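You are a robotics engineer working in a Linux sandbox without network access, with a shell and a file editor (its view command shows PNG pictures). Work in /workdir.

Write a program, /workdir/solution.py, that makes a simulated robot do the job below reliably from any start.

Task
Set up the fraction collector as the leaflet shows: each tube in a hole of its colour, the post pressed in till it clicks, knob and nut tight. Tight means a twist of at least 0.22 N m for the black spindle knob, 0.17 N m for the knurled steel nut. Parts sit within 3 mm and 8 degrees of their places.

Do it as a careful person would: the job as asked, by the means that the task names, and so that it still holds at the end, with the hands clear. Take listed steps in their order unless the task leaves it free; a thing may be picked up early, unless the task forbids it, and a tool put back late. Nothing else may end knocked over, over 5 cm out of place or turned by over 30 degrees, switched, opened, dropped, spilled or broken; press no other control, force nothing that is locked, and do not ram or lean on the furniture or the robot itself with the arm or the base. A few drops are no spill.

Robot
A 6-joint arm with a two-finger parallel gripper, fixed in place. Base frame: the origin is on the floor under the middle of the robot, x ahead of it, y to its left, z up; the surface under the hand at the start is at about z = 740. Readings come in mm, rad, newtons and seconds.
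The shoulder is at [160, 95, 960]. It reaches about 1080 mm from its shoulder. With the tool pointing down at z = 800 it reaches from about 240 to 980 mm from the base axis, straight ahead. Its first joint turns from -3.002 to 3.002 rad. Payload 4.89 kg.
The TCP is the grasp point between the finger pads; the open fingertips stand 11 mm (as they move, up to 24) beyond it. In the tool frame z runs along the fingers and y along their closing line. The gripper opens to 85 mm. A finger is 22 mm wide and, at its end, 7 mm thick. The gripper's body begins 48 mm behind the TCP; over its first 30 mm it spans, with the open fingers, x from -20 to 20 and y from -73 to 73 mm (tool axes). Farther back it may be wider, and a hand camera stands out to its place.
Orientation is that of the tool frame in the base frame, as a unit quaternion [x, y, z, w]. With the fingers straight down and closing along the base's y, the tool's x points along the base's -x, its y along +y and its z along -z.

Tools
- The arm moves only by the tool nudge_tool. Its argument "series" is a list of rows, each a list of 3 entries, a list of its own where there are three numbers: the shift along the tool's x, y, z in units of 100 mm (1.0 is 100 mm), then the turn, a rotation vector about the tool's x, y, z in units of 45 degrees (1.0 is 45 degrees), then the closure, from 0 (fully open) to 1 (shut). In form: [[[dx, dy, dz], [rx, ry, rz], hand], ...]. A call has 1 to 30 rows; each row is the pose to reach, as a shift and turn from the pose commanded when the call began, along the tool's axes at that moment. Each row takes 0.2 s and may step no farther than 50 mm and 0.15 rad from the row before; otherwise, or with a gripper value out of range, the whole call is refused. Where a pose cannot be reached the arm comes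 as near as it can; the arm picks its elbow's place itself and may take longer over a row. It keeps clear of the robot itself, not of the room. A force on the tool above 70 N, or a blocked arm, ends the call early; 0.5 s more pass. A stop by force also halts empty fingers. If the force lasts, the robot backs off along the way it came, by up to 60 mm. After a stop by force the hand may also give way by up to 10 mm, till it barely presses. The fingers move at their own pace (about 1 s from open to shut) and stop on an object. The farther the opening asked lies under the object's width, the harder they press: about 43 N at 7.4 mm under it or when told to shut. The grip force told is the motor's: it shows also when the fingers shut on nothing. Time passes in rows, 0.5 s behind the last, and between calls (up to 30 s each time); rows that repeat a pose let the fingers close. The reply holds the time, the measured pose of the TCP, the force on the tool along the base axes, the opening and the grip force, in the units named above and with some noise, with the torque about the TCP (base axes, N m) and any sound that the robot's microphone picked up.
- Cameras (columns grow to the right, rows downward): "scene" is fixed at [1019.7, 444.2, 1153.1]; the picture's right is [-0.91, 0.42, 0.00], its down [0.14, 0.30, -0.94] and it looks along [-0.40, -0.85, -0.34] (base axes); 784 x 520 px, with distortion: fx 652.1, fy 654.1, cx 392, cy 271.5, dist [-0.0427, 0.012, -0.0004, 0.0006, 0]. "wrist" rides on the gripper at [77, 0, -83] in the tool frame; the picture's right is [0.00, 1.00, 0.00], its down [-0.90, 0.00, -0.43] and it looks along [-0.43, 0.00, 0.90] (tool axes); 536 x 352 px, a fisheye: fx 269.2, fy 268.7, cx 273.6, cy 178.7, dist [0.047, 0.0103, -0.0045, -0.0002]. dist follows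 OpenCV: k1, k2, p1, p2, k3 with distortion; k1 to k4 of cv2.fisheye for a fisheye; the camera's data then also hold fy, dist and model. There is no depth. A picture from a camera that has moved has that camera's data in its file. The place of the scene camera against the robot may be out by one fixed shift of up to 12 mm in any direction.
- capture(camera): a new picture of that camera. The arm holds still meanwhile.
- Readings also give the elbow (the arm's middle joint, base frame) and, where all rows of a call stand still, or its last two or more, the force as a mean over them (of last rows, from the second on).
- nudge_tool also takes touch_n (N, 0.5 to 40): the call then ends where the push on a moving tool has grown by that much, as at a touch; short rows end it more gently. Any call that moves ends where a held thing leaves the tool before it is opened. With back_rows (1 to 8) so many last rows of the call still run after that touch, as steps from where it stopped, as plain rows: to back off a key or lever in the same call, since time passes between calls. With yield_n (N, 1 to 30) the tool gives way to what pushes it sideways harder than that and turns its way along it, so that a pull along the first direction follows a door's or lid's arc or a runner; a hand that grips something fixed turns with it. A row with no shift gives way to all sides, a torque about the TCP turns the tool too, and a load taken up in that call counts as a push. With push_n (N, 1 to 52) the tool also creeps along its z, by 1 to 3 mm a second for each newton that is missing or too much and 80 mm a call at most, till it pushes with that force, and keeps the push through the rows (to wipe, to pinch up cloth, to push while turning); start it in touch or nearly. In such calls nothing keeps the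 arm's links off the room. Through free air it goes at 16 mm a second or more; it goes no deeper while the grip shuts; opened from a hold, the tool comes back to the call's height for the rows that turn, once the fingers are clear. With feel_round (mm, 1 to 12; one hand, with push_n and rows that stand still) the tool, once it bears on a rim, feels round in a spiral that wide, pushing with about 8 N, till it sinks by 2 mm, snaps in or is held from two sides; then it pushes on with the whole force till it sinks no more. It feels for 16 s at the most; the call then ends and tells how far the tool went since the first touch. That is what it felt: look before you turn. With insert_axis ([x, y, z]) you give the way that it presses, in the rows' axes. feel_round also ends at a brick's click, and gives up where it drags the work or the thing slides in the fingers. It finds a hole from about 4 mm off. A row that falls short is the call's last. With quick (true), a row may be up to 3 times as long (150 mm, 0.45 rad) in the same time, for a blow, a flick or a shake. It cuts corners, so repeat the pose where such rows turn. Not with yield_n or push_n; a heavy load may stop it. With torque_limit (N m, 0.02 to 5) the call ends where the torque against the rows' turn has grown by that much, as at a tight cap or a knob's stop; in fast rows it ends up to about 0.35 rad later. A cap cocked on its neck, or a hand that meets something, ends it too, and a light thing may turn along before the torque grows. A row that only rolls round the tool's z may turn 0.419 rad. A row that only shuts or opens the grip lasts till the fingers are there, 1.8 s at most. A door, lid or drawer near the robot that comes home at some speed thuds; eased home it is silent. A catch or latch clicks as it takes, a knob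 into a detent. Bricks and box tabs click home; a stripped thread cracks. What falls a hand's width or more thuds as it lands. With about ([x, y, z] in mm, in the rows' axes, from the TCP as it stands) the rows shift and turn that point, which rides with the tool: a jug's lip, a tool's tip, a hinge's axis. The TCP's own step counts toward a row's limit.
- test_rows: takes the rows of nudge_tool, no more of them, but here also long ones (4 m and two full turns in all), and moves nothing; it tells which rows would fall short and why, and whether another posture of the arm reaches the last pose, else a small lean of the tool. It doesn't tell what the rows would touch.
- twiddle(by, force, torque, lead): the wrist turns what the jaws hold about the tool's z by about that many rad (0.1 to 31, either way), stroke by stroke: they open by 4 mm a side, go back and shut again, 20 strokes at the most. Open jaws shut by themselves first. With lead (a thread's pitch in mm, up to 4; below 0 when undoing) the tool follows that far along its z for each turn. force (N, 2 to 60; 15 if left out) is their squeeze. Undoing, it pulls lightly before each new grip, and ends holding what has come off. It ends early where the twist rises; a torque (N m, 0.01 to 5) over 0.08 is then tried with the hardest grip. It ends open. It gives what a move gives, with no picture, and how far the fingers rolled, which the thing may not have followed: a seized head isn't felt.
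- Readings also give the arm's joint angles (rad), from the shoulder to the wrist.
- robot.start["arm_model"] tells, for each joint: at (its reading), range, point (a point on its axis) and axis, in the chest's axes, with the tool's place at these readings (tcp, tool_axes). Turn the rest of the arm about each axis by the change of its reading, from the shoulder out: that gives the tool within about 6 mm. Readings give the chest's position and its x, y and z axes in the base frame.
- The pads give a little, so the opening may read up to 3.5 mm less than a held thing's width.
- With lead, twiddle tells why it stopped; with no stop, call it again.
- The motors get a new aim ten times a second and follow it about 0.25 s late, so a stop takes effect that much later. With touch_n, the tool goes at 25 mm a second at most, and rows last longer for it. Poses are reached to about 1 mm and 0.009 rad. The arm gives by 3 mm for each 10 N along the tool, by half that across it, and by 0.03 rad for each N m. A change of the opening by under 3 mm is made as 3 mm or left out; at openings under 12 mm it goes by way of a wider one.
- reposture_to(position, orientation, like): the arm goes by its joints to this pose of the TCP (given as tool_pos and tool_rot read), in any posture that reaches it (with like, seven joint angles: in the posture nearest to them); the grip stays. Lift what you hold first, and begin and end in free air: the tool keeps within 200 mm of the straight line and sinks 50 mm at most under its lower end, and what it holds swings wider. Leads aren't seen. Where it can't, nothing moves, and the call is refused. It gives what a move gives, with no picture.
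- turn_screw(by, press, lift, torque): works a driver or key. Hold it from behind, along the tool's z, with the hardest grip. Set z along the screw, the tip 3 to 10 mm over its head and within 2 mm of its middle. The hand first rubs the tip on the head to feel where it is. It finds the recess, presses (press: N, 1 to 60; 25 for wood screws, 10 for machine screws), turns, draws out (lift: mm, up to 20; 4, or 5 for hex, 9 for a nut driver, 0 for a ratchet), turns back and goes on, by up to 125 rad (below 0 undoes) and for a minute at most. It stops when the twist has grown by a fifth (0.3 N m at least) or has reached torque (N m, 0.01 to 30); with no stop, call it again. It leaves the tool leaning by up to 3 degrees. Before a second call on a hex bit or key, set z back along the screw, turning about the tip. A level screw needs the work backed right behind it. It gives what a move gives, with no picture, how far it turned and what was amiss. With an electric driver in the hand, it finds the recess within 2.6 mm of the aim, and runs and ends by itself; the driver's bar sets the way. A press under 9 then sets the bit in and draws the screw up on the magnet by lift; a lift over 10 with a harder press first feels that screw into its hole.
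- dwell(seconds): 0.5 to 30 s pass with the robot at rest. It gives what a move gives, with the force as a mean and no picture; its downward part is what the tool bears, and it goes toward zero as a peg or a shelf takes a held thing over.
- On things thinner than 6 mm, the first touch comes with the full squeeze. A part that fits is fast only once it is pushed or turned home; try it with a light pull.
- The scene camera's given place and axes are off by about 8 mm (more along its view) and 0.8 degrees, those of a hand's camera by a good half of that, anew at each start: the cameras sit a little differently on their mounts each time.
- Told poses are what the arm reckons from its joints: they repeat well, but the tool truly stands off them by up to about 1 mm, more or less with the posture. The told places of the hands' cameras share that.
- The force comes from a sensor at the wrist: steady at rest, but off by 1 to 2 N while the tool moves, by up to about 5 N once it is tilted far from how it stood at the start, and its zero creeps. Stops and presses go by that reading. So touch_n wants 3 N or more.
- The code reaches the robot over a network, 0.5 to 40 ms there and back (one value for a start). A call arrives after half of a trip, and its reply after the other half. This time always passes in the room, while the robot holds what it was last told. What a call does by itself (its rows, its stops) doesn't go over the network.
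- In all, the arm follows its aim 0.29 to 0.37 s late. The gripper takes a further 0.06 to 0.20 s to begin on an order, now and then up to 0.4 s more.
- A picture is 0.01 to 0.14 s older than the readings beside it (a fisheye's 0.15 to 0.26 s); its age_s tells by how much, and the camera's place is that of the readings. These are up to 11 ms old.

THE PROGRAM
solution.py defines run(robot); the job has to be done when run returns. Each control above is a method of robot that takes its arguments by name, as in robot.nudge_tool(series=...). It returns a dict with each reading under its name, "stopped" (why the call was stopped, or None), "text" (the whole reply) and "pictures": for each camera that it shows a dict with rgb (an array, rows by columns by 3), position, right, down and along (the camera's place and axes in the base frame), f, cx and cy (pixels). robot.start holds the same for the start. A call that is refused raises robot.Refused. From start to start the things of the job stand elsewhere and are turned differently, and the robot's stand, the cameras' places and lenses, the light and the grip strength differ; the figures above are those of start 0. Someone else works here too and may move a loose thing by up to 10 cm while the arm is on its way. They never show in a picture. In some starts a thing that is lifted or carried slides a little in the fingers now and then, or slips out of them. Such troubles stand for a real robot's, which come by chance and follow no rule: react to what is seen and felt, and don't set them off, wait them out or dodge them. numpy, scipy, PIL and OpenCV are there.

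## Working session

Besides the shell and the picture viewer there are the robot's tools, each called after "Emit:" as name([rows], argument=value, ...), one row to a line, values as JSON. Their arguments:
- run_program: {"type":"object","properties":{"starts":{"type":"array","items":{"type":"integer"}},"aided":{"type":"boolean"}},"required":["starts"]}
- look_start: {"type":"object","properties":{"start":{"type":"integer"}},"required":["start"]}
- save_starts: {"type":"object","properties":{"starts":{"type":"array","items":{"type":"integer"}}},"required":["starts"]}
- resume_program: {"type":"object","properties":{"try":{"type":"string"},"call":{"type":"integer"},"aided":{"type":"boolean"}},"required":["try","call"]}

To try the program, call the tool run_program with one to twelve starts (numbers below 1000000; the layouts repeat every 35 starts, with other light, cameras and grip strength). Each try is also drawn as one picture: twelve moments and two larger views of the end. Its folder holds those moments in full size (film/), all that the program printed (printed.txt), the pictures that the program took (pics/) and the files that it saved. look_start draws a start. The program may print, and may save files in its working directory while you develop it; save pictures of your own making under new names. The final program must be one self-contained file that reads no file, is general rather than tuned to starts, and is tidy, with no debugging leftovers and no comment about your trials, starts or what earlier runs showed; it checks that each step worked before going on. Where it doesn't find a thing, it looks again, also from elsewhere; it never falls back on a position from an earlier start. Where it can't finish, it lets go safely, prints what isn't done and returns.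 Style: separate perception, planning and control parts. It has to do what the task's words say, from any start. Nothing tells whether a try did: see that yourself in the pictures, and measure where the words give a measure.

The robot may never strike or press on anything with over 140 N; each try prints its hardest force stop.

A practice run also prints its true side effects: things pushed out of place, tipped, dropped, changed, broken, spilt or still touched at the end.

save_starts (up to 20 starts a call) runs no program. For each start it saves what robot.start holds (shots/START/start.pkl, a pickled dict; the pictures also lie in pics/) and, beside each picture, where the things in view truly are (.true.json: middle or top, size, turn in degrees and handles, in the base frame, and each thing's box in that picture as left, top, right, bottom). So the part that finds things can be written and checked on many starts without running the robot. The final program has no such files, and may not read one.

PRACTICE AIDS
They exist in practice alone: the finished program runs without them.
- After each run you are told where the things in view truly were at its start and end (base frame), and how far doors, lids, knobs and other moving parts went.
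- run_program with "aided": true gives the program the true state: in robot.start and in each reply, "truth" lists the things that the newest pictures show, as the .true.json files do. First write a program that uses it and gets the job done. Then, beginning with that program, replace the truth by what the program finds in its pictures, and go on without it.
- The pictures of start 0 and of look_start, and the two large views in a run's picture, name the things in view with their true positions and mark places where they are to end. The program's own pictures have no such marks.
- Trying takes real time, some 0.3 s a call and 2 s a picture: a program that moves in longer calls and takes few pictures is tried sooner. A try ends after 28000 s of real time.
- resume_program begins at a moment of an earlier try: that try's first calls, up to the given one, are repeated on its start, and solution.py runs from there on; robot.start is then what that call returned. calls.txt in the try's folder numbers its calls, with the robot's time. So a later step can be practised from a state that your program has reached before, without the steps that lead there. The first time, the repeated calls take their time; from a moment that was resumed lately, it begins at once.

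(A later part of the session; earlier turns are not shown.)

```bash
cd /workdir; cat src/2_parts.py src/4_scene.py
```

```text
# ======================================================================================
# The parts. A part's frame has its origin in the middle of its underside, z up.
# ======================================================================================

PLAIN, BARE, RED, ORANGE, YELLOW, GREEN, BLUE, PURPLE, SLATE, UNSEEN = range(10)

DECK, RACK = 49.0, 24.0
SOCKET = np.array([100.0, 41.0])
ARM_SPAN = 59.2
HOLE_CIRCLE = 58.0
HOLES = [(colour, level(rad(angle))[:2] * HOLE_CIRCLE) for colour, angle in (
    (YELLOW, -90), (BLUE, -45), (BLUE, 0), (RED, 45), (RED, 90),
    (GREEN, 135), (GREEN, 180), (GREEN, 225))]


def square(side, at=(0, 0)):
    return rectangle((-side / 2, side / 2), (-side / 2, side / 2)) + at


def add_square_bar(shape, side, z, paint=PLAIN, at=(0, 0), bevel=0.0):
    outline = square(side, at)
    shape.piece(at_height(outline, z[0]), at_height(outline, z[1]), paint)
    return shape.border(square(side - 2 * bevel, at), z[1]).uprights(square(side - bevel, at), z)


def add_spindle(shape):
    shape.drum(17.6, (49, 56), PLAIN, walls=False).rim(17.4, 56)
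    shape.drum(7.0, (56, 110.5), PLAIN, walls=False).rim(7.7, 110.5, arc=rad((-35, 215)))
    return shape.drum(4.0, (110.5, 124), PLAIN).rim(3.0, 124)


def add_socket(shape):
    add_square_bar(shape, 28, (50, 74.5), at=SOCKET, bevel=0.7)
    return shape.border(square(16.3, SOCKET), 74.5)


def drive_shape():
    """The origin is under the spindle, and the front faces -y."""
    shape = Shape().block((-84, 126), (-91.5, 84.5), (0, 48.5), PLAIN, spacing=9)
    shape.border(rectangle((-82.5, 124.5), (-90.2, 83.2)), 49)
    return add_socket(add_spindle(shape))


def turntable_shape():
    shape = Shape().drum(76, (0, 4), PLAIN, walls=False).rim(76, 3.5)
    return shape.drum(15.5, (4, 36), PLAIN).rim(15.2, 36).rim(8.6, 36)


def disc_shape():
    shape = Shape().drum(76, (0, 5), walls=False).rim(76, 4.5)
    shape.drum(15.5, (5, 20), PLAIN).rim(15.2, 20).rim(8.6, 20, arc=rad((-45, 225)))
    for colour, centre in HOLES:
        shape.rim(12.5, 5.8, centre).rim(16.5, 5.8, centre)
        shape.dab(at_height(circle(14.5, centre), 5.8), colour)
    return shape


def knob_shape():
    shape = Shape().drum(13, (0, 8), PLAIN, walls=False).rim(12.6, 0).rim(4.4, 0)
    return shape.drum(17.5, (8, 22), PLAIN).rim(17.0, 22).rim(17.3, 8).rim(4.4, 22)


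def nut_shape():
    shape = Shape().drum(7.5, (0, 8), PLAIN, walls=False).rim(7.2, 0).rim(3.5, 0)
    return shape.drum(12.3, (8, 18), PLAIN).rim(11.9, 18).rim(12.1, 8).rim(3.5, 18)


def tube_shape(colour):
    shape = Shape().drum(10.9, (0, 53)).rim(10.1, 2.2)
    shape.clear_pieces = 1
    shape.drum(11.9, (53, 71.6), colour).rim(12, 71.6).rim(8.8, 71.6).rim(11.9, 53)
    glossy_top = shape.normals[:, 2] > 0.5
    shape.paint[glossy_top] = -1
    return shape


def post_shape():
    shape = add_square_bar(Shape(), 14, (0, 94), bevel=0.4).uprights(square(13.6), (24, 92)).border(square(13), 0)
    add_square_bar(shape, 9.6, (94, 105), bevel=0.3)
    return shape.drum(3, (105, 116), PLAIN).rim(2.1, 116)


def arm_shape():
    """The origin is under the square hole, and the round hole lies toward -x."""
    far = (-ARM_SPAN, 0)
    ends = np.vstack([circle(12)[[9, 10, 11, 0, 1, 2]], circle(14, far)[3:9]])
    shape = Shape().piece(at_height(ends, 0), at_height(ends, 12), ORANGE)
    for z in (0, 12):
        shape.rim(11.4, z, arc=rad((-88, 88))).rim(13.3, z, far, arc=rad((88, 272)))
        for side in (-1, 1):
            shape.line((0, side * 11.4, z), (-ARM_SPAN, side * 13.3, z))
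        shape.border(square(10.8), z).rim(9.25, z, far)
    return shape


def counter_shape():
    shape = Shape().drum(8, (0, 11), PLAIN).rim(7.3, 0).rim(4.6, 0)
    return shape.drum(14, (11, 25), PURPLE).rim(13.5, 25).rim(13.5, 11).rim(4.6, 25)


def cup_shape():
    shape = Shape().drum(3.8, (0, 18), PLAIN).drum(7, (18, 22), PLAIN, walls=False)
    shape.drum((7, 19), (22, 40), PLAIN)
    return shape.drum(19, (40, 51), PLAIN).rim(19.1, 51).rim(17.7, 51)


def leaflet_shape():
    """The origin is at the middle of its foot, and it leans back toward +y."""
    def face(x, up):
        return np.array([x, up * np.sin(rad(30)), up * np.cos(rad(30))])

    lower = [face(-210, 0), face(210, 0), (210, 200, 0), (-210, 200, 0)]
    upper = [face(-210, 309), face(210, 309), face(210, 309) + (0, 45, 0), face(-210, 309) + (0, 45, 0)]
    shape = Shape().piece(lower, upper, PLAIN, spacing=14)
    for x, up in (((-210, 210), (7, 309)), ((113, 192), (18, 86))):
        corners = [face(*corner) for corner in rectangle(x, up)]
        for start, end in zip(corners, corners[1:] + corners[:1]):
            shape.line(start, end)
    return shape


# A part is first sought as a patch of some colours and radius round a spot of it. It has usual
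# and rare rests, each a lean in degrees and a height over the table. It looks the same again
# after a turn by its period (0: any turn). The fingers take it at the grip point, where it has
# that width, with their tips at one of the depths beyond that point, and squeeze it by so much.
Part = namedtuple("Part", "name shape colours spot patch rests rare_rests period grip width depths squeeze",
                  defaults=([(0, 0)], [], 360, None, None, None, None))
EITHER_WAY, ON_ITS_SIDE = [(0, 0), (180, 0)], [(90, 0)]

DRIVE = Part("drive", drive_shape(), [PLAIN], (21, -3.5, 49), 90)
SPINDLE = Part("spindle", add_spindle(Shape()), [PLAIN], (0, 0, 105), 8, period=0)
POST_SOCKET = Part("socket", add_socket(Shape()), [PLAIN], (*SOCKET, 74), 14)
LEAFLET = Part("leaflet", leaflet_shape(), [PLAIN], (0, 0, 0), 0)
TURNTABLE = Part("turntable", turntable_shape(), [PLAIN], (0, 0, 4), 68, period=0,
                 grip=(0, 0, 27), width=31, depths=(11, 7), squeeze=12)
DISC = Part("tube disc", disc_shape(), [RED, YELLOW, GREEN, BLUE], (0, 0, 6), 76,
            grip=(0, 0, 14), width=31, depths=(6, 3), squeeze=12)
KNOB = Part("knob", knob_shape(), [PLAIN], (0, 0, 15), 14, EITHER_WAY, ON_ITS_SIDE, 0,
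            grip=(0, 0, 15), width=35, depths=(8, 4), squeeze=8)
NUT = Part("nut", nut_shape(), [PLAIN], (0, 0, 13), 10, EITHER_WAY, ON_ITS_SIDE, 0,
           grip=(0, 0, 13), width=24.2, depths=(6, 3, 0), squeeze=8)
POST = Part("post", post_shape(), [PLAIN], (0, 0, 100), 7, [(0, 4)], ON_ITS_SIDE, 90,
            grip=(0, 0, 80), width=14, depths=(16, 8, 2, -1), squeeze=14)
ARM = Part("drip arm", arm_shape(), [ORANGE], (-30.6, 0, 8), 40,
           grip=(-1, 0, 7), width=24.5, depths=(4, 1), squeeze=8)
COUNTER = Part("drop counter", counter_shape(), [PURPLE], (0, 0, 18), 11, EITHER_WAY, ON_ITS_SIDE, 0,
               grip=(0, 0, 18), width=28, depths=(4.5, 1.5, -1), squeeze=8)
CUP = Part("drip cup", cup_shape(), [PLAIN], (0, 0, 45), 15, [(0, 0)], [(180, 0), (71, 0)], 0,
           grip=(0, 0, 45), width=38, depths=(9, 5), squeeze=7)
TUBES = {colour: Part(f"{name} tube", tube_shape(colour), [colour], (0, 0, 63), 10, [(0, 1)],
                      [(lean, 0) for lean in (90, 48, 25, 70, 110, 180)], 0,
                      grip=(0, 0, 60), width=21.8, depths=(12, 7, 3), squeeze=7)
         for colour, name in ((YELLOW, "yellow"), (BLUE, "blue"), (RED, "red"), (GREEN, "green"))}
LOOSE_PARTS = [TURNTABLE, ARM, COUNTER, *(TUBES[colour] for colour, _ in HOLES), KNOB, CUP, NUT, POST]


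# ======================================================================================
# Perception: the scene
# ======================================================================================

class Grid:
    """Square cells on the table round a centre."""

    def __init__(self, centre, span, step):
        self.span, self.step = step * round(span / step), step
        ticks = np.arange(-self.span, self.span + step / 2, step)
        self.cells = np.stack(np.meshgrid(centre[0] + ticks, centre[1] + ticks, [0.0]), -1)[:, :, 0]

    def share(self, views, colours, z):
        """For each cell the share of the views that see one of the colours there, at this
        height, and the number of views that see it at all."""
        votes, seen = 0, 0
        for view in views:
            found = view.colours_at(self.cells + z * UP)
            votes, seen = votes + np.isin(found, colours), seen + (found != UNSEEN)
        return (votes / np.maximum(seen, 1)).astype(np.float32), seen

    def detail(self, views, z):
        """For each cell how much detail all the views that see it have there, at this height."""
        total, seen = 0, 0
        for view in views:
            shown = view.colours_at(self.cells + z * UP) != UNSEEN
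            total += shown * np.log(view.sample(view.detail, view.project(self.cells + z * UP)) + 0.05)
            seen += shown
        return np.exp(total / np.maximum(seen, 1)).astype(np.float32) * (seen > 0)

    def disc(self, radius):
        size = 2 * int(radius / self.step + 0.5) + 1
        return cv2.getStructuringElement(cv2.MORPH_ELLIPSE, (size, size))

    def total(self, field, radius):
        return cv2.filter2D(field, -1, self.disc(radius).astype(np.float32))

    def patches(self, field, radius):
        """How much more of the field lies within the radius of each cell than round it."""
        outer = radius * 1.3 + 14
        inside, around = self.total(field, radius), self.total(field, outer)
        area = self.disc(radius).sum()
        return inside / area - 0.7 * (around - inside) / (self.disc(outer).sum() - area)

    def covered(self, bodies, z, margin):
        cells = self.cells + z * UP
        covered = np.zeros(cells.shape[:2], bool)
        for body in bodies:
            near = np.linalg.norm(cells - body.middle, axis=2) < body.radius + margin
            if near.any():
                covered[near] |= body.distance(cells[near]) < margin
        return covered


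def resting(part, lean, table):
    """The part's pose when it rests on the table at this lean, with its spot over the origin."""
    pose = frame(turn=(0, lean, 0))
    x, y, _ = carry(pose, part.spot)
    return shifted(pose, (-x, -y, table - carry(pose, part.shape.skin)[:, 2].min()))


def is_level(pose):
    return abs(pose[2, 2]) > np.cos(rad(12))


class TableMap:
    """Where the table is bare, and what stands on it besides the known bodies."""

    CLUTTER, FURNITURE, WALL = 28.0, 270.0, 700.0

    def __init__(self, centre, views, table):
        self.grid, self.table = Grid(centre, 760, 4), table
        share, seen = self.grid.share(views, [BARE], table)
        self.seen, self.bare = seen > 0, (share > 0.3) | (share * seen > 1.5)
        self.explained = np.zeros_like(self.bare)
        labels, _ = ndimage.label(ndimage.binary_opening(self.bare, iterations=3))
        top = labels == np.bincount(labels[labels > 0]).argmax()
        self.top = self.grid.cells[top]
        self.border = ConvexHull(self.top[:, :2]).equations

    def holds(self, points, margin=0.0):
        return np.all(points[..., :2] @ self.border[:, :2].T + self.border[:, 2] < -margin, axis=-1)

    def explain(self, body):
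        self.explained |= self.grid.covered([body], self.table + 10, 7)

    def obstacles(self, leaflet):
        """Points on the racks and other low clutter, on big things, and on the wall at the
        table's right end."""
        cells = self.grid.cells
        unknown = ndimage.binary_opening(self.seen & ~self.bare & ~self.explained)
        points = [cells[unknown & self.holds(cells)] + (self.table + z) * UP for z in (10, self.CLUTTER)]
        yaw = rad(cv2.minAreaRect(self.top[:, :2].astype(np.float32))[2])
        square_on = standing(0, 0, self.table, yaw_of(leaflet.pose) + wrap(4 * (yaw - yaw_of(leaflet.pose))) / 4)
        top = carry(inverse(square_on), self.top)
        big = cv2.morphologyEx(unknown.astype(np.uint8), cv2.MORPH_OPEN, self.grid.disc(55)) > 0
        big &= carry(inverse(square_on), cells)[..., 1] > top[:, 1].min() + 60
        big &= ~ndimage.binary_erosion(big)
        points += [cells[big][::3] + (self.table + z) * UP for z in np.arange(60, self.FURNITURE + 1, 30)]
        y, z = np.meshgrid(np.arange(-300, top[:, 1].max(), 25), np.arange(0, self.WALL, 25))
        wall = np.c_[np.full(y.size, top[:, 0].max()), y.ravel(), z.ravel()]
        return np.vstack(points + [carry(square_on, wall)])

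    def free_places(self, bodies, room):
        """Places on the table with so much room round them."""
        free = self.bare & self.holds(self.grid.cells)
        for z in (10, 60):
            free &= ~self.grid.covered(bodies, self.table + z, 2)
        return self.grid.cells[ndimage.distance_transform_edt(free) * self.grid.step > room]


class Scene:
    """What stands where. A body is replaced whenever it is seen anew."""

    SOME, FAIR, GOOD = 0.25, 0.33, 0.45

    def __init__(self):
        self.camera = Camera()
        self.table = NOMINAL_TABLE
        self.map = None
        self.bodies = []
        self.mounted = []
        self.refuted = []

    def the(self, part):
        return next((body for body in self.bodies if body.part is part), None)

    def replace(self, old, new):
        """Exchanges one body for another. Either may be None."""
        self.bodies = [body for body in self.bodies if body is not old] + ([new] if new else [])
        if old in self.mounted:
            self.mounted = [body for body in self.mounted if body is not old] + ([new] if new else [])
        if new and self.map:
            self.map.explain(new)
        return new

    def move_drive(self, drive):
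        """Puts the drive at a new place, with all that is mounted on it."""
        move = drive.pose @ inverse(self.the(DRIVE).pose)
        for body in list(self.mounted):
            self.replace(body, body.at(move @ body.pose))
        self.replace(self.the(DRIVE), drive)

    def around(self, body, former=None):
        """The other bodies near one. The spindle and the socket are not hidden by their drive."""
        whole = self.the(DRIVE) if body.part in (SPINDLE, POST_SOCKET) else former
        return [other for other in nearby(body, self.bodies) if other is not whole]

    def loose(self):
        return [body for body in self.bodies if body.part.grip and body not in self.mounted]

    def settle(self, body, views, others, sag=2.0, turn=0.15):
        """Fits a body that rests on something, and may sink and turn by about so much."""
        lean = 1e-4 if is_level(body.pose) else 0.15
        turn = 1e-4 if is_level(body.pose) and not body.part.period else turn
        return refine(body, views, others, (6, 6, sag, lean, lean, turn))

    def seeds(self, part, views, grid, z, others, count=8):
        """Places where patches of the part's colours are seen at this height. The post mirrors
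        the table, and is sought by the detail of its top, above all over a rack."""
        share, seen = grid.share(views, part.colours, z)
        share[grid.covered(others, z, 4) | (seen == 0)] = 0
        if part is POST:
            rack = grid.total(grid.share(views, [SLATE], self.table + RACK)[0], 18) / grid.disc(18).sum()
            strength = grid.detail(views, z) * (0.4 + np.minimum(2 * rack, 1))
        else:
            strength = grid.patches(share, part.patch)
        strength *= np.minimum(seen / min(3, len(views)), 1)
        strength[grid.covered(others, z, 5) | ~grid.disc(grid.span).astype(bool)] = 0
        if self.map:
            strength[~self.map.holds(grid.cells, 15)] = 0
        peaks = strength == cv2.dilate(strength, grid.disc(min(part.patch, 40) + 6))
        peaks &= strength > max(0.03, 0.25 * strength.max())
        return grid.cells[peaks][np.argsort(-strength[peaks])[:count]]

    def match(self, part, rest, place, views, others):
        """The best fit, with its merit, of the part in this rest near a place."""
        period = part.period if is_level(rest) else 360
        yaws = rad(np.arange(0, max(period, 1), 10 if part is DRIVE else 15))
        poses = [standing(*place[:2], 0, yaw) @ rest for yaw in yaws]
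        body = Body(part.shape, poses[0], part)
        others = nearby(body, others)
        enough, views = min(3, len(views)), showing(body, views, others)[:6]
        if not views:
            return 0.0, None
        span, step = (48, 4) if part is DRIVE else (28, 4) if part.patch > 60 else (10, 2)
        fits = [self.settle(body.at(pose), views, others)
                for pose in scan(body, poses, views[:4], others, span, step)[:3]]
        witness = np.sqrt(min(1, len(views) / enough))
        return best_of((merit(fit, views, others)[0] * witness * self.trust(fit, views, others), fit)
                       for fit in fits if abs(fit.spot[2] - body.spot[2]) < 12 - 6 * bool(self.map))

    def trust(self, body, views, others):
        """Less than 1 for a fit that lies in another body, is mostly hidden, has no bare table
        round it, or is where a close look has not shown this part."""
        if any(other.distance([body.spot])[0] < 0 or other.part.grip and body.distance(other.skin).min() < -6
               for other in others):
            return 0.0
        trust = min(1, max(view.share_shown(body, others) for view in views) / 0.5)
        if body.part.patch < 60 and body.skin[:, 2].min() < self.table + RACK:
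            trust *= min(1, self.footing(body, views, others) / (0.4 if is_level(body.pose) else 0.8)) ** 2
        return trust * 0.7 ** sum(other.part is body.part and np.linalg.norm(other.middle - body.middle) < 25
                                  for other in self.refuted)

    def footing(self, body, views, others):
        """The share of the ground round a body that is seen to be table or rack."""
        grid, z = Grid(body.middle, body.radius + 20, 5), body.middle[2]
        ring = grid.cells[grid.covered([body], z, 20) & ~grid.covered([body], z, 8)] + self.table * UP
        colours = np.concatenate([view.colours_at(ring[view.visible(body, ring, others)]) for view in views])
        return (np.isin(colours, (BARE, SLATE)).sum() + 1) / ((colours != UNSEEN).sum() + 1)

    def search(self, part, views, centre, span, former=None, least=FAIR, floor=0.0):
        """The part as it is found within a span of the centre, on a floor so high over the table,
        or None; with its merit."""
        others = [body for body in self.bodies if body is not former and not (part is DRIVE and body in self.mounted)]
        grid = Grid(centre, span, 4 if part.patch < 60 else 8)
        found = []
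        for rests, weight in [(part.rests, 1.0)] + [([rest], 0.75) for rest in part.rare_rests]:
            for rest in (resting(part, rad(lean), self.table + floor + height) for lean, height in rests):
                for seed in self.seeds(part, views, grid, carry(rest, part.spot)[2], others):
                    fit, body = self.match(part, rest, seed, views, others)
                    found.append((fit * weight, body))
            if best_of(found)[0] > self.GOOD * weight:
                break
        return best_of(item for item in found if item[0] > least)

    def search_on_drive(self, part, views, former=None):
        """The part as it is found lying on the drive's deck, the turntable or the disc, or None."""
        drive = self.the(DRIVE)
        floors = [DECK] + [body.origin[2] + 5 - self.table for body in self.mounted if body.part in (TURNTABLE, DISC)]
        return best_of(self.search(part, views, drive.middle, 130, former, floor=floor) for floor in floors)[1]

    def confirm(self, body, views, former=None, span=6, sag=2.0):
        """The body fitted near its place in close views, and its merit in the last of them."""
        others, poses = self.around(body, former), [body.pose]
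        keyed = body.part is POST and body in self.mounted
        if (body.part.period or not is_level(body.pose)) and not keyed:
            turn = min(rad(7), 2.5 / body.radius)
            poses += [turned(body.pose, way * turn * UP, body.spot) for way in (-1, 1, -2, 2, -3, 3)
                      if abs(way * turn) < rad(8)]
        start = body.at(scan(body, poses, views, others, span, 1.2)[0])
        fit = self.settle(start, views, others, sag, 0.01 if keyed else 0.15)
        return min(merit(fit, shown, others)[0] for shown in (views, views[-1:])), fit

    def held(self, load, view):
        """The load fitted between the fingers, and its merit. A slide along the line of sight
        hardly shows, so it takes more to believe in one."""
        axes, grip = view.tool[:3, :3], carry(load.pose, load.part.grip)
        rolls, play = (rad((0, -4, 4, -8, 8)), 0.03) if load.part in (DISC, ARM) else ([0], 0.002)
        rolled = [turned(load.pose, roll * load.pose[:3, 2], grip) for roll in rolls]
        fits = []
        for pose in rolled:
            fit = refine(load.at(pose), [view], [], (1.5, 1.5, 0.15, 0.002, 0.003, play), axes,
                         (4, 3, 2, 1.5, 1.5), grip)
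            fits.append((merit(fit, [view], [])[0] - 0.2 * angle_between(fit.pose, load.pose), fit))
        sight = unit(grip - view.eye)
        sideways = np.array([np.cross(axes[:, 1], sight), 0.15 * axes[:, 1]])
        for pitch in rad((0, -6, 6, -13, 13, -20, 20)):
            poses = [shifted(turned(pose, pitch * axes[:, 1], grip), depth * sight)
                     for pose in rolled[:3] for depth in (-5, 0, 5)]
            spread = (1, 0.5, 1, 0.002, 0.03 if pitch else 0.005, play)
            for pose in scan(load, poses, [view], [], 10, 1.0, sideways)[:1 if pitch else 2]:
                fit = refine(load.at(pose), [view], [], spread, axes, about=grip)
                depth = abs((carry(fit.pose, load.part.grip) - grip) @ sight)
                doubt = 0.07 + 0.012 * depth + 0.2 * angle_between(fit.pose, load.pose)
                fits.append((merit(fit, [view], [])[0] - doubt, fit))
        return best_of(fits)

    def first_sight(self, views, centre):
        """Learns the camera's mount roughly from the disc or the drive. Tells whether one was seen."""
        for part in (DISC, DRIVE):
            options = []
            for forward in (0, -10, 10):
                self.camera.mount = np.array([0, 0, forward, 0, 0, 0], float)
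                best, body = self.search(part, views, centre, 600)
                options.append((best, (body, self.camera.mount)))
                if best > self.GOOD:
                    break
            body, self.camera.mount = best_of(options)[1]
            if body:
                calibrate(self.camera, body, self.table, showing(body, views, []), [], (5, 4, 3, 2, 1.5))
                return True
        return False

    def find_leaflet(self, views, bearing):
        """The leaflet stands somewhere beyond the drive and faces the robot's side."""
        drive = self.the(DRIVE)
        guesses = [standing(*(drive.middle + 170 * level(yaw))[:2], self.table, yaw - np.pi / 2)
                   for yaw in bearing + rad(np.arange(-48, 49, 6))]
        body = Body(LEAFLET.shape, guesses[0], LEAFLET)
        fits = [refine(body.at(pose), views, [drive], (20, 20, 1e-2, 1e-4, 1e-4, 0.1), reaches=(8, 6, 4, 3, 2))
                for pose in scan(body, guesses, views, [drive], 130, 8)[:4]]
        return best_of((merit(fit, views, [drive])[0], fit) for fit in fits)
```

```bash
cd /workdir; cat src/5_planning.py src/6_control.py
```

```text
# ======================================================================================
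# Planning
# ======================================================================================

class Kinematics:
    """The arm's joints for a pose of the tool, with the elbow up."""

    UPPER_ARM, FOREARM, OFFSET, WRIST, TOOL = 425.0, 392.0, 134.0, 100.0, 242.0
    # The robot's body limits how far the upper arm may lean back: turns of the first joint, least lifts.
    BODY = (0.4, 0.6, 0.8, 1.2, 2.05, 2.15), (-0.6, -0.34, -0.26, -0.25, 0.05, 2.0)

    def __init__(self, start):
        model = start["arm_model"]
        self.shoulder = np.array(start["chest position"]) + model["point"][0]
        self.limits = np.delete(np.array(model["range"], float), 2, axis=0)

    def polar(self, point):
        x, y = point[:2] - self.shoulder[:2]
        return np.hypot(x, y), np.arctan2(y, x)

    def point(self, reach, bearing, z):
        return (self.shoulder + reach * level(bearing)) * (1, 1, 0) + z * UP

    def solve(self, tool, margin=0.12):
        """Joint angles and points along the arm's links, or None if out of reach."""
        along = tool[:3, 2]
        wrist = tool[:3, 3] - self.TOOL * along
        reach, bearing = self.polar(wrist)
        if reach < 2 * self.OFFSET:
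            return None
        pan = bearing - np.arcsin(self.OFFSET / reach)
        out, side = level(pan), level(pan + np.pi / 2)
        link = unit(np.cross(along, side))
        corner = wrist - self.WRIST * link
        end = corner - self.OFFSET * side
        x, z = (end - self.shoulder) @ out, end[2] - self.shoulder[2]
        a, b = self.UPPER_ARM, self.FOREARM
        cosine = (x * x + z * z - a * a - b * b) / (2 * a * b)
        if abs(cosine) > np.cos(0.3):
            return None
        bend = np.arccos(cosine)
        lift = np.arctan2(x, z) - np.arctan2(b * np.sin(bend), a + b * np.cos(bend))
        pitch = lift + bend + np.arctan2(link[2], link @ out)
        roll = np.arctan2(np.cross(link, -tool[:3, 0]) @ along, link @ -tool[:3, 0])
        joints = np.array([pan, lift, bend, pitch, np.arccos(along @ side), roll])
        if np.any(joints < self.limits[:, 0] + margin) or np.any(joints > self.limits[:, 1] - margin):
            return None
        if lift < np.interp(pan, *self.BODY) + margin / 2:
            return None
        elbow = self.shoulder + a * (np.sin(lift) * out + np.cos(lift) * UP)
        links = np.vstack([np.linspace(wrist, corner, 3), np.linspace(corner, end, 4)[1:],
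                           np.linspace(end, elbow, 8)[1:]])
        return joints, links

    def coordinates(self, tool):
        """Reach, bearing, height, heading and tilt. The heading follows the last joint."""
        solution = self.solve(tool, margin=-0.1)
        reach, bearing = self.polar(tool[:3, 3])
        guess = solution[0][0] - solution[0][5] if solution else bearing
        return np.array([reach, bearing, tool[2, 3], guess + wrap(heading_of(tool) - guess), tilt_of(tool)])

    def within_reach(self, reach, bearing, z, heading, tilt):
        """The pose with these coordinates, moved in or out as far as the arm needs."""
        for change in sorted(range(-296, 297, 8), key=abs):
            tool = tool_pose(self.point(reach + change, bearing, z), heading, tilt)
            if self.solve(tool, margin=0.0):
                return tool
        return tool_pose(self.point(reach, bearing, z), heading, tilt)


class Obstacles:
    """The table and points on all that the arm must keep off."""

    AMPLE = 40.0

    def __init__(self, points, table, kinematics):
        self.tree, self.table, self.kinematics = cKDTree(points), table, kinematics

    def gap(self, body, table=True):
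        near = self.tree.data[self.tree.query_ball_point(body.middle, body.radius + 20)]
        gap = body.distance(near).min() if len(near) else self.AMPLE
        return min(gap, self.AMPLE, body.skin[:, 2].min() - self.table + 2.5 if table else np.inf)

    def slack(self, tool, opening, load=None):
        """The room that the hand, the arm and the load have at this pose."""
        solution = self.kinematics.solve(tool)
        if solution is None:
            return -np.inf
        fingers, housing = hand_bodies(tool, opening)
        slack = min(self.gap(fingers), self.gap(housing) - 8, self.tree.query(solution[1])[0].min() - 70)
        return min(slack, self.gap(load)) if load else slack


# A goal is a pose for a part, and how far above that pose the part may first touch something.
Goal = namedtuple("Goal", "pose entry")
# A grasp ends either at the goal or, with a lean, at rest on the table.
Grasp = namedtuple("Grasp", "tool opening lean slack")


def upright_tilt(hold):
    """The hand's tilt at which a part that is held like this stands upright."""
    return np.arctan2(-hold[0, 2], -hold[2, 2])


def posed_over(goal, hold, heading, tilt):
    """The hand's pose at which the held part's origin is at the goal's."""
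    tool = tool_pose((0, 0, 0), heading, tilt)
    return shifted(tool, goal[:3, 3] - (tool @ hold)[:3, 3])


class Planner:
    TILTS = rad((0, 12, -12, 20, 28, -24, 36, -34, 43, -48, -55))
    LEAST_TILT, MOST_TILT = rad(-56), rad(44)
    TRANSIT = 150.0
    ENOUGH = 4.0

    def __init__(self, kinematics, scene):
        self.kinematics, self.scene = kinematics, scene
        self.fixtures = np.array([[1e4, 0, 0]])

    def obstacles(self, without=None):
        points = [body.skin for body in self.scene.bodies if body is not without]
        return Obstacles(np.vstack(points + [self.fixtures]), self.scene.table, self.kinematics)

    def headings(self, point, step=15):
        """Headings all round, beginning with those that point away from the robot."""
        turns = sorted(np.arange(-180 + step, 181, step), key=abs)
        return self.kinematics.polar(point)[1] + rad(turns)

    def route(self, start, goal, opening, hold=None, load=None):
        """Poses that lead up, across and down to the goal, as low as is safe."""
        kinematics, obstacles = self.kinematics, self.obstacles()
        first, last = kinematics.coordinates(start), kinematics.coordinates(goal)
        lowest = max(first[2], last[2])
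        if np.linalg.norm(start[:2, 3] - goal[:2, 3]) > 90:
            hanging = start[2, 3] - load.skin[:, 2].min() if load else 0
            lowest = max(lowest, self.scene.table + self.TRANSIT + max(hanging, 30))
        routes = []
        for height in lowest + np.array([0, 30, 60, 100, 150, 200]):
            corners = [first, np.r_[first[:2], height, first[3:]], np.r_[last[:2], height, last[3:]], last]
            poses = []
            for a, b in zip(corners, corners[1:]):
                count = int(np.max(np.abs(b - a) * (1, max(a[0], b[0]), 1, 300, 300)) / 36 + 0.98)
                poses += [kinematics.within_reach(*c) for c in np.linspace(a, b, count + 1)[1:]]
            worst = np.inf
            for pose in poses[:-1]:
                aside = min(np.linalg.norm(pose[:2, 3] - end[:2, 3])
                            + 100 * abs(wrap(heading_of(pose) - heading_of(end))) for end in (start, goal))
                if aside > 3:
                    room = obstacles.slack(pose, opening, load and load.at(pose @ hold))
                    worst = min(worst, room - min(20, aside / 3))
            routes.append((worst, poses[:-1] + [goal]))
            if worst >= 0:
                break
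        return best_of(routes)[1]

    def viewpoint(self, body, view, near, opening, earlier=(), hold=None, load=None, distance=185):
        """A pose close to another that shows the body from a side that the earlier eyes lack."""
        obstacles, others = self.obstacles(), self.scene.around(body)
        camera = carry(inverse(view.tool), view.eye)
        sides = [unit(body.spot - eye) for eye in earlier]
        aims = [unit(np.array(aim)) for aim in ((-0.42, 0, 1), (-0.2, 0, 1), (0.05, 0, 1), (-0.1, 0.8, 1), (-0.1, -0.8, 1))]
        options = []
        for heading in self.headings(body.spot, 20):
            for tilt in rad((0, 18, 34, -16)):
                axes = tool_pose((0, 0, 0), heading, tilt)
                for rank, aim in enumerate(aims):
                    ray = carry(axes, aim)
                    apart = min([np.arccos(np.clip(ray @ side, -1, 1)) for side in sides] + [rad(42)])
                    slant = abs(np.arccos(-ray[2]) - rad(33))
                    for farther in (0, 45, 110):
                        tool = shifted(axes, body.spot - (distance + farther) * ray - carry(axes, camera))
                        cost = (0.35 * abs(wrap(heading - heading_of(near))) + 0.5 * abs(tilt - tilt_of(near))
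                                + 0.06 * rank + farther / 150 - 3 * apart + 0.8 * slant)
                        options.append((cost, tool))
        clear = []
        for _, tool in sorted(options, key=lambda item: item[0]):
            if self.kinematics.solve(tool, margin=0.25) is None:
                continue
            carried = load and load.at(tool @ hold)
            share = view.imagined_from(tool, opening, carried).share_shown(body, others)
            if share > 0.25 and obstacles.slack(tool, opening, carried) > 18:
                clear.append((share, tool))
                if share > 0.75 or len(clear) > 25:
                    break
        return best_of(clear)[1]

    def placing(self, part, hold, goal, obstacles, opening):
        """The hand's pose that brings the held part to its goal, and the slack there."""
        tilt = upright_tilt(hold)
        if part.period:
            first = yaw_of(goal.pose) - yaw_of(tool_pose((0, 0, 0), 0, tilt) @ hold)
            headings = first + rad(np.arange(0, 360, part.period))
        else:
            headings = self.headings(goal.pose[:3, 3])
        options = []
        for heading in headings:
            tool = posed_over(goal.pose, hold, heading, tilt)
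            slack = min(obstacles.slack(shifted(tool, z * UP), opening) for z in (0, goal.entry + 35))
            away = abs(wrap(heading - self.kinematics.polar(tool[:3, 3])[1]))
            options.append((min(slack, 7) - 0.4 * away, tool, slack))
        return max(options, key=lambda item: item[0])[1:]

    def grips(self, body):
        """Ways to put the hand round a body, each with a cost."""
        part, grip = body.part, carry(body.pose, body.part.grip)
        if not is_level(body.pose):
            headings = np.arctan2(body.pose[1, 2], body.pose[0, 2]) + np.array([0, np.pi])
        elif part.period:
            headings = yaw_of(body.pose) + rad(np.arange(0, 360, min(part.period, 180)))
        else:
            headings = self.headings(grip)
        if part is DISC:
            headings = self.headings(grip)
        bearing = self.kinematics.polar(grip)[1]
        for tilt in self.TILTS:
            for heading in headings:
                axes = tool_pose((0, 0, 0), heading, tilt)
                for rank, depth in enumerate(part.depths):
                    tool = shifted(axes, grip - (fingertip(part.width) - depth) * axes[:3, 2])
                    yield 4 * abs(tilt) + 0.4 * abs(wrap(heading - bearing)) + 0.8 * rank, tool

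    def endings(self, part, hold, far):
        """What a grasp can end in: None for the goal, or a lean at rest on the table; with a cost."""
        tilt = upright_tilt(hold)
        if abs(tilt) < (rad(1.5) if part in (KNOB, NUT) else rad(46)):
            yield 4 * abs(tilt), None
        if self.LEAST_TILT <= tilt <= self.MOST_TILT and (far or abs(tilt) > rad(5)):
            yield 8 + 3 * abs(tilt - rad(12)), 0.0
        for lean in rad([lean for lean, _ in part.rare_rests if 60 < lean < 100][:1]):
            resting_tilt = wrap(tilt - np.sign(tilt) * lean)
            if abs(tilt) > rad(56) and self.LEAST_TILT <= resting_tilt <= self.MOST_TILT:
                yield 22 + 3 * abs(resting_tilt - rad(12)), np.sign(tilt) * lean

    def grasp(self, body, goal, hand):
        """The best way to take the body on its way to the goal, staying with the hand's turn if that will do."""
        part, obstacles, own = body.part, self.obstacles(without=body), body.skin
        far = self.kinematics.polar(body.origin)[0] > 780
        there = np.linalg.norm((hand[:3, 3] - body.spot)[:2]) < 60
        options = [(cost + extra - 1.5 * (there and angle_between(tool, hand) < rad(6)), tool, lean)
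                   for cost, tool in self.grips(body)
                   if all(self.kinematics.solve(shifted(tool, z * UP)) for z in (0, 55))
                   for extra, lean in self.endings(part, inverse(tool) @ body.pose, far)]
        at_goal, rated = {}, []
        for cost, tool, lean in sorted(options, key=lambda item: item[0]):
            if rated and best_of(rated)[0] > -cost:
                break
            hold = inverse(tool) @ body.pose
            for extra, opening in ((0, part.width + 13), (1, part.width + 8)):
                slack = min(obstacles.slack(shifted(tool, z * UP), opening) for z in (0, 25, 55))
                slack = min(slack, 3 * hand_bodies(tool, opening)[0].distance(own).min() + 1)
                if lean is None and slack > -5:
                    key = tuple(np.round(10 * hold[:3] if part.period else 10 * hold[:3, 2:]).ravel())
                    if key not in at_goal:
                        at_goal[key] = self.placing(part, hold, goal, obstacles, part.width + 7)[1]
                    slack = min(slack, at_goal[key] + 2)
                lack = max(0, 8 - slack) * 0.4 + max(0, self.ENOUGH - slack) * 4
                rated.append((-cost - extra - lack, Grasp(tool, opening, lean, slack)))
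        grasp = best_of(rated)[1]
        if grasp is None or grasp.slack < -4:
            raise Trouble(f"there is no room to take the {part.name}")
        return grasp

    def resting_places(self, load, hold, tilt, obstacles):
        """Poses of the hand at this tilt that rest the load on a free part of the table, the best first."""
        for room in (75, 55, 40):
            places = self.scene.map.free_places(self.scene.bodies, room + max(0, load.radius - 40))
            reach = np.linalg.norm(places[:, :2] - self.kinematics.shoulder[:2], axis=1)
            cost = np.linalg.norm(places - load.middle, axis=1) + 5 * np.maximum(np.abs(reach - 580) - 130, 0)
            for place in places[np.argsort(cost)][:1500:40]:
                for heading in self.headings(place, 30):
                    axes = tool_pose((0, 0, 0), heading, tilt)
                    body = load.at(axes @ hold)
                    foot = np.r_[body.middle[:2], body.skin[:, 2].min()]
                    tool = shifted(axes, place + self.scene.table * UP - foot)
                    if min(obstacles.slack(shifted(tool, z * UP), load.part.width + 12) for z in (0, 60)) > 3:
                        yield tool

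    def can_stand_up(self, body, obstacles):
        """Whether there is room for a grip with which the body can be stood upright."""
        return any(self.LEAST_TILT <= upright_tilt(inverse(tool) @ body.pose) <= self.MOST_TILT
                   and obstacles.slack(tool, body.part.width + 13) > 3 for _, tool in self.grips(body))

    def setting_down(self, load, hold, lean):
        """The hand's pose that rests the load at this lean, if possible where it is easy to take again."""
        obstacles, tools = self.obstacles(), []
        for tool in islice(self.resting_places(load, hold, wrap(upright_tilt(hold) - lean), obstacles), 60):
            if self.can_stand_up(load.at(tool @ hold), obstacles):
                return tool
            tools.append(tool)
        if not tools:
            raise Trouble(f"there is no room to set the {load.part.name} down")
        return tools[0]


# ======================================================================================
# Control
# ======================================================================================

class Arm:
    """Moves the hand, and knows what it holds."""

    STEP, TURN, WIDEST = 45.0, 0.14, 85.0
    GIVE = np.array([0.14, 0.14, 0.3])

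    def __init__(self, robot):
        self.robot, self.reading = robot, robot.start
        self.opening = self.WIDEST
        self.part, self.hold, self.first_hold = None, None, None
        self.free_force, self.free_torque = np.zeros(3), 0.0

    @property
    def tool(self):
        return frame(self.reading["tool_pos"], Rotation.from_quat(self.reading["tool_rot"]).as_rotvec())

    @property
    def load(self):
        return self.part and Body(self.part.shape, self.tool @ self.hold, self.part)

    @property
    def force(self):
        return np.array(self.reading.get("mean force", self.reading["ft_force"]), float)

    @property
    def push(self):
        """The force on the hand, beyond that when it last hung free."""
        return self.force - self.free_force

    @property
    def slide(self):
        """How far the load has slid along the pads since it was taken."""
        return np.linalg.norm((self.hold - self.first_hold)[[0, 2], 3])

    def send(self, moves, **options):
        """Runs one call. Each move is a pose relative to the hand's present one."""
        closure = float(np.clip(1 - self.opening / self.WIDEST, 0, 1))
        rows = [[(move[:3, 3] / 100).tolist(),
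                 (Rotation.from_matrix(move[:3, :3]).as_rotvec() / rad(45)).tolist(), closure] for move in moves]
        self.reading = self.robot.nudge_tool(series=rows, **options)
        return not self.reading["stopped"]

    def nudge(self, shift):
        """A short step along the base's axes, and a rest in which the force is read."""
        self.send([frame(shift @ self.tool[:3, :3])] * 3)

    def follow(self, poses, step=STEP, **options):
        """Goes through the poses. Tells whether it got to the end without a stop."""
        while poses:
            path, last = [], self.tool
            for pose in poses:
                move = inverse(last) @ pose
                shift, turn = move[:3, 3], Rotation.from_matrix(move[:3, :3]).as_rotvec()
                count = int(max(np.linalg.norm(shift) / step, np.linalg.norm(turn) / self.TURN) + 0.999) or 1
                path += [last @ frame(shift * k / count, turn * k / count) for k in range(1, count + 1)]
                last = pose
            moves, poses = [inverse(self.tool) @ pose for pose in path[:28]], path[28:]
            if not self.send(moves + moves[-1:] * 2, **options):
                return False
        return True

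    def line_up(self, pose):
        """Goes to a pose nearby as exactly as it can, and notes the force in free air there."""
        for _ in range(2):
            self.follow([pose], step=15)
            if np.linalg.norm((self.tool - pose)[:2, 3]) < 0.7 and angle_between(self.tool, pose) < 0.01:
                break
        self.free_force = self.force

    def rise(self, height, **options):
        return self.follow([shifted(self.tool, height * UP)], step=15, **options)

    def lift(self, height):
        """Rises with a load. If the load is held back, goes down again and tells so."""
        start = self.tool
        if self.rise(height, touch_n=14) or not self.holds(self.part):
            return True
        self.follow([start], step=4)
        return False

    def touch_down(self, z, force, step=4):
        """Goes down to this height or until something pushes back. Tells whether something did."""
        return not self.follow([shifted(self.tool, (z - self.tool[2, 3]) * UP)], step, touch_n=force)

    def ease(self):
        """Gives way until nothing pushes on the hand."""
        if self.reading["stopped"]:
            self.nudge(0 * UP)
        for _ in range(4):
            if np.linalg.norm(self.push) > 3:
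                self.nudge(np.clip(self.push * self.GIVE, -8, 8))

    def set_opening(self, opening):
        self.opening = float(np.clip(opening, 0, self.WIDEST))
        self.nudge(0 * UP)

    def holds(self, part):
        return part.width - 4.5 < self.reading["grip_width"] < part.width + 3 and self.reading["grip_force"] > 4

    def note_grip(self, body):
        """Notes how the body sits in the fingers, which have drawn it to their middle."""
        hold = inverse(self.tool) @ body.pose
        self.part = body.part
        self.hold = self.first_hold = shifted(hold, (0, -carry(hold, body.part.grip)[1], 0))

    def release(self, margin=7):
        part, self.part = self.part, None
        self.set_opening(part.width + margin)

    def press(self, force):
        """Presses down step by step, giving way sideways, up to a force. Tells whether it clicked."""
        for _ in range(25):
            self.nudge(np.clip(self.push * self.GIVE, -1, 1) * (1, 1, 0) - 2 * UP)
            if "snap" in self.reading["text"] or "click" in self.reading["text"]:
                return True
            if self.push[2] > force:
                break
        return False

    def feel_in(self, force=9, radius=3):
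        """Feels for the opening that the load rests on the rim of."""
        self.send([np.eye(4)] * 5, push_n=force, feel_round=radius, insert_axis=(-self.tool[2, :3]).tolist())

    def straighten(self, pose):
        """Turns the hand as in the pose, about the load's foot, as far as the load goes along."""
        self.ease()
        self.follow([shifted(pose, self.load.origin - (pose @ self.hold)[:3, 3])], torque_limit=0.15)

    def screw(self, lead, torque, lowest):
        """Turns what is between the jaws until the twist rises, going down with it."""
        z = self.tool[2, 3]
        for _ in range(5):
            self.reading = self.robot.twiddle(by=25, force=25, torque=torque, lead=lead)
            self.opening = self.reading["grip_width"]
            if self.reading["stopped"] or "stopped:" in self.reading["text"]:
                break
            z = max(z - lead * self.reading["fingers rolled"] / (2 * np.pi), lowest)
            self.rise(z - self.tool[2, 3])

    def zero_torque(self):
        """Notes the torque about the vertical while the hand is free."""
        torques = []
        for _ in range(4):
            self.nudge(0 * UP)
            torques.append(self.reading["wrist_torque"][2])
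        self.free_torque = np.mean(torques)

    def twist(self, torque):
        """Twists what the jaws hold until it bears a torque. Returns the most that it bore."""
        most = 0.0
        for turn in [0.008] * 5 + [0.018] * 20:
            self.send([frame(turn=(0, 0, turn))] * 3)
            most = max(most, self.reading["wrist_torque"][2] - self.free_torque)
            if most > torque:
                break
        return most
```

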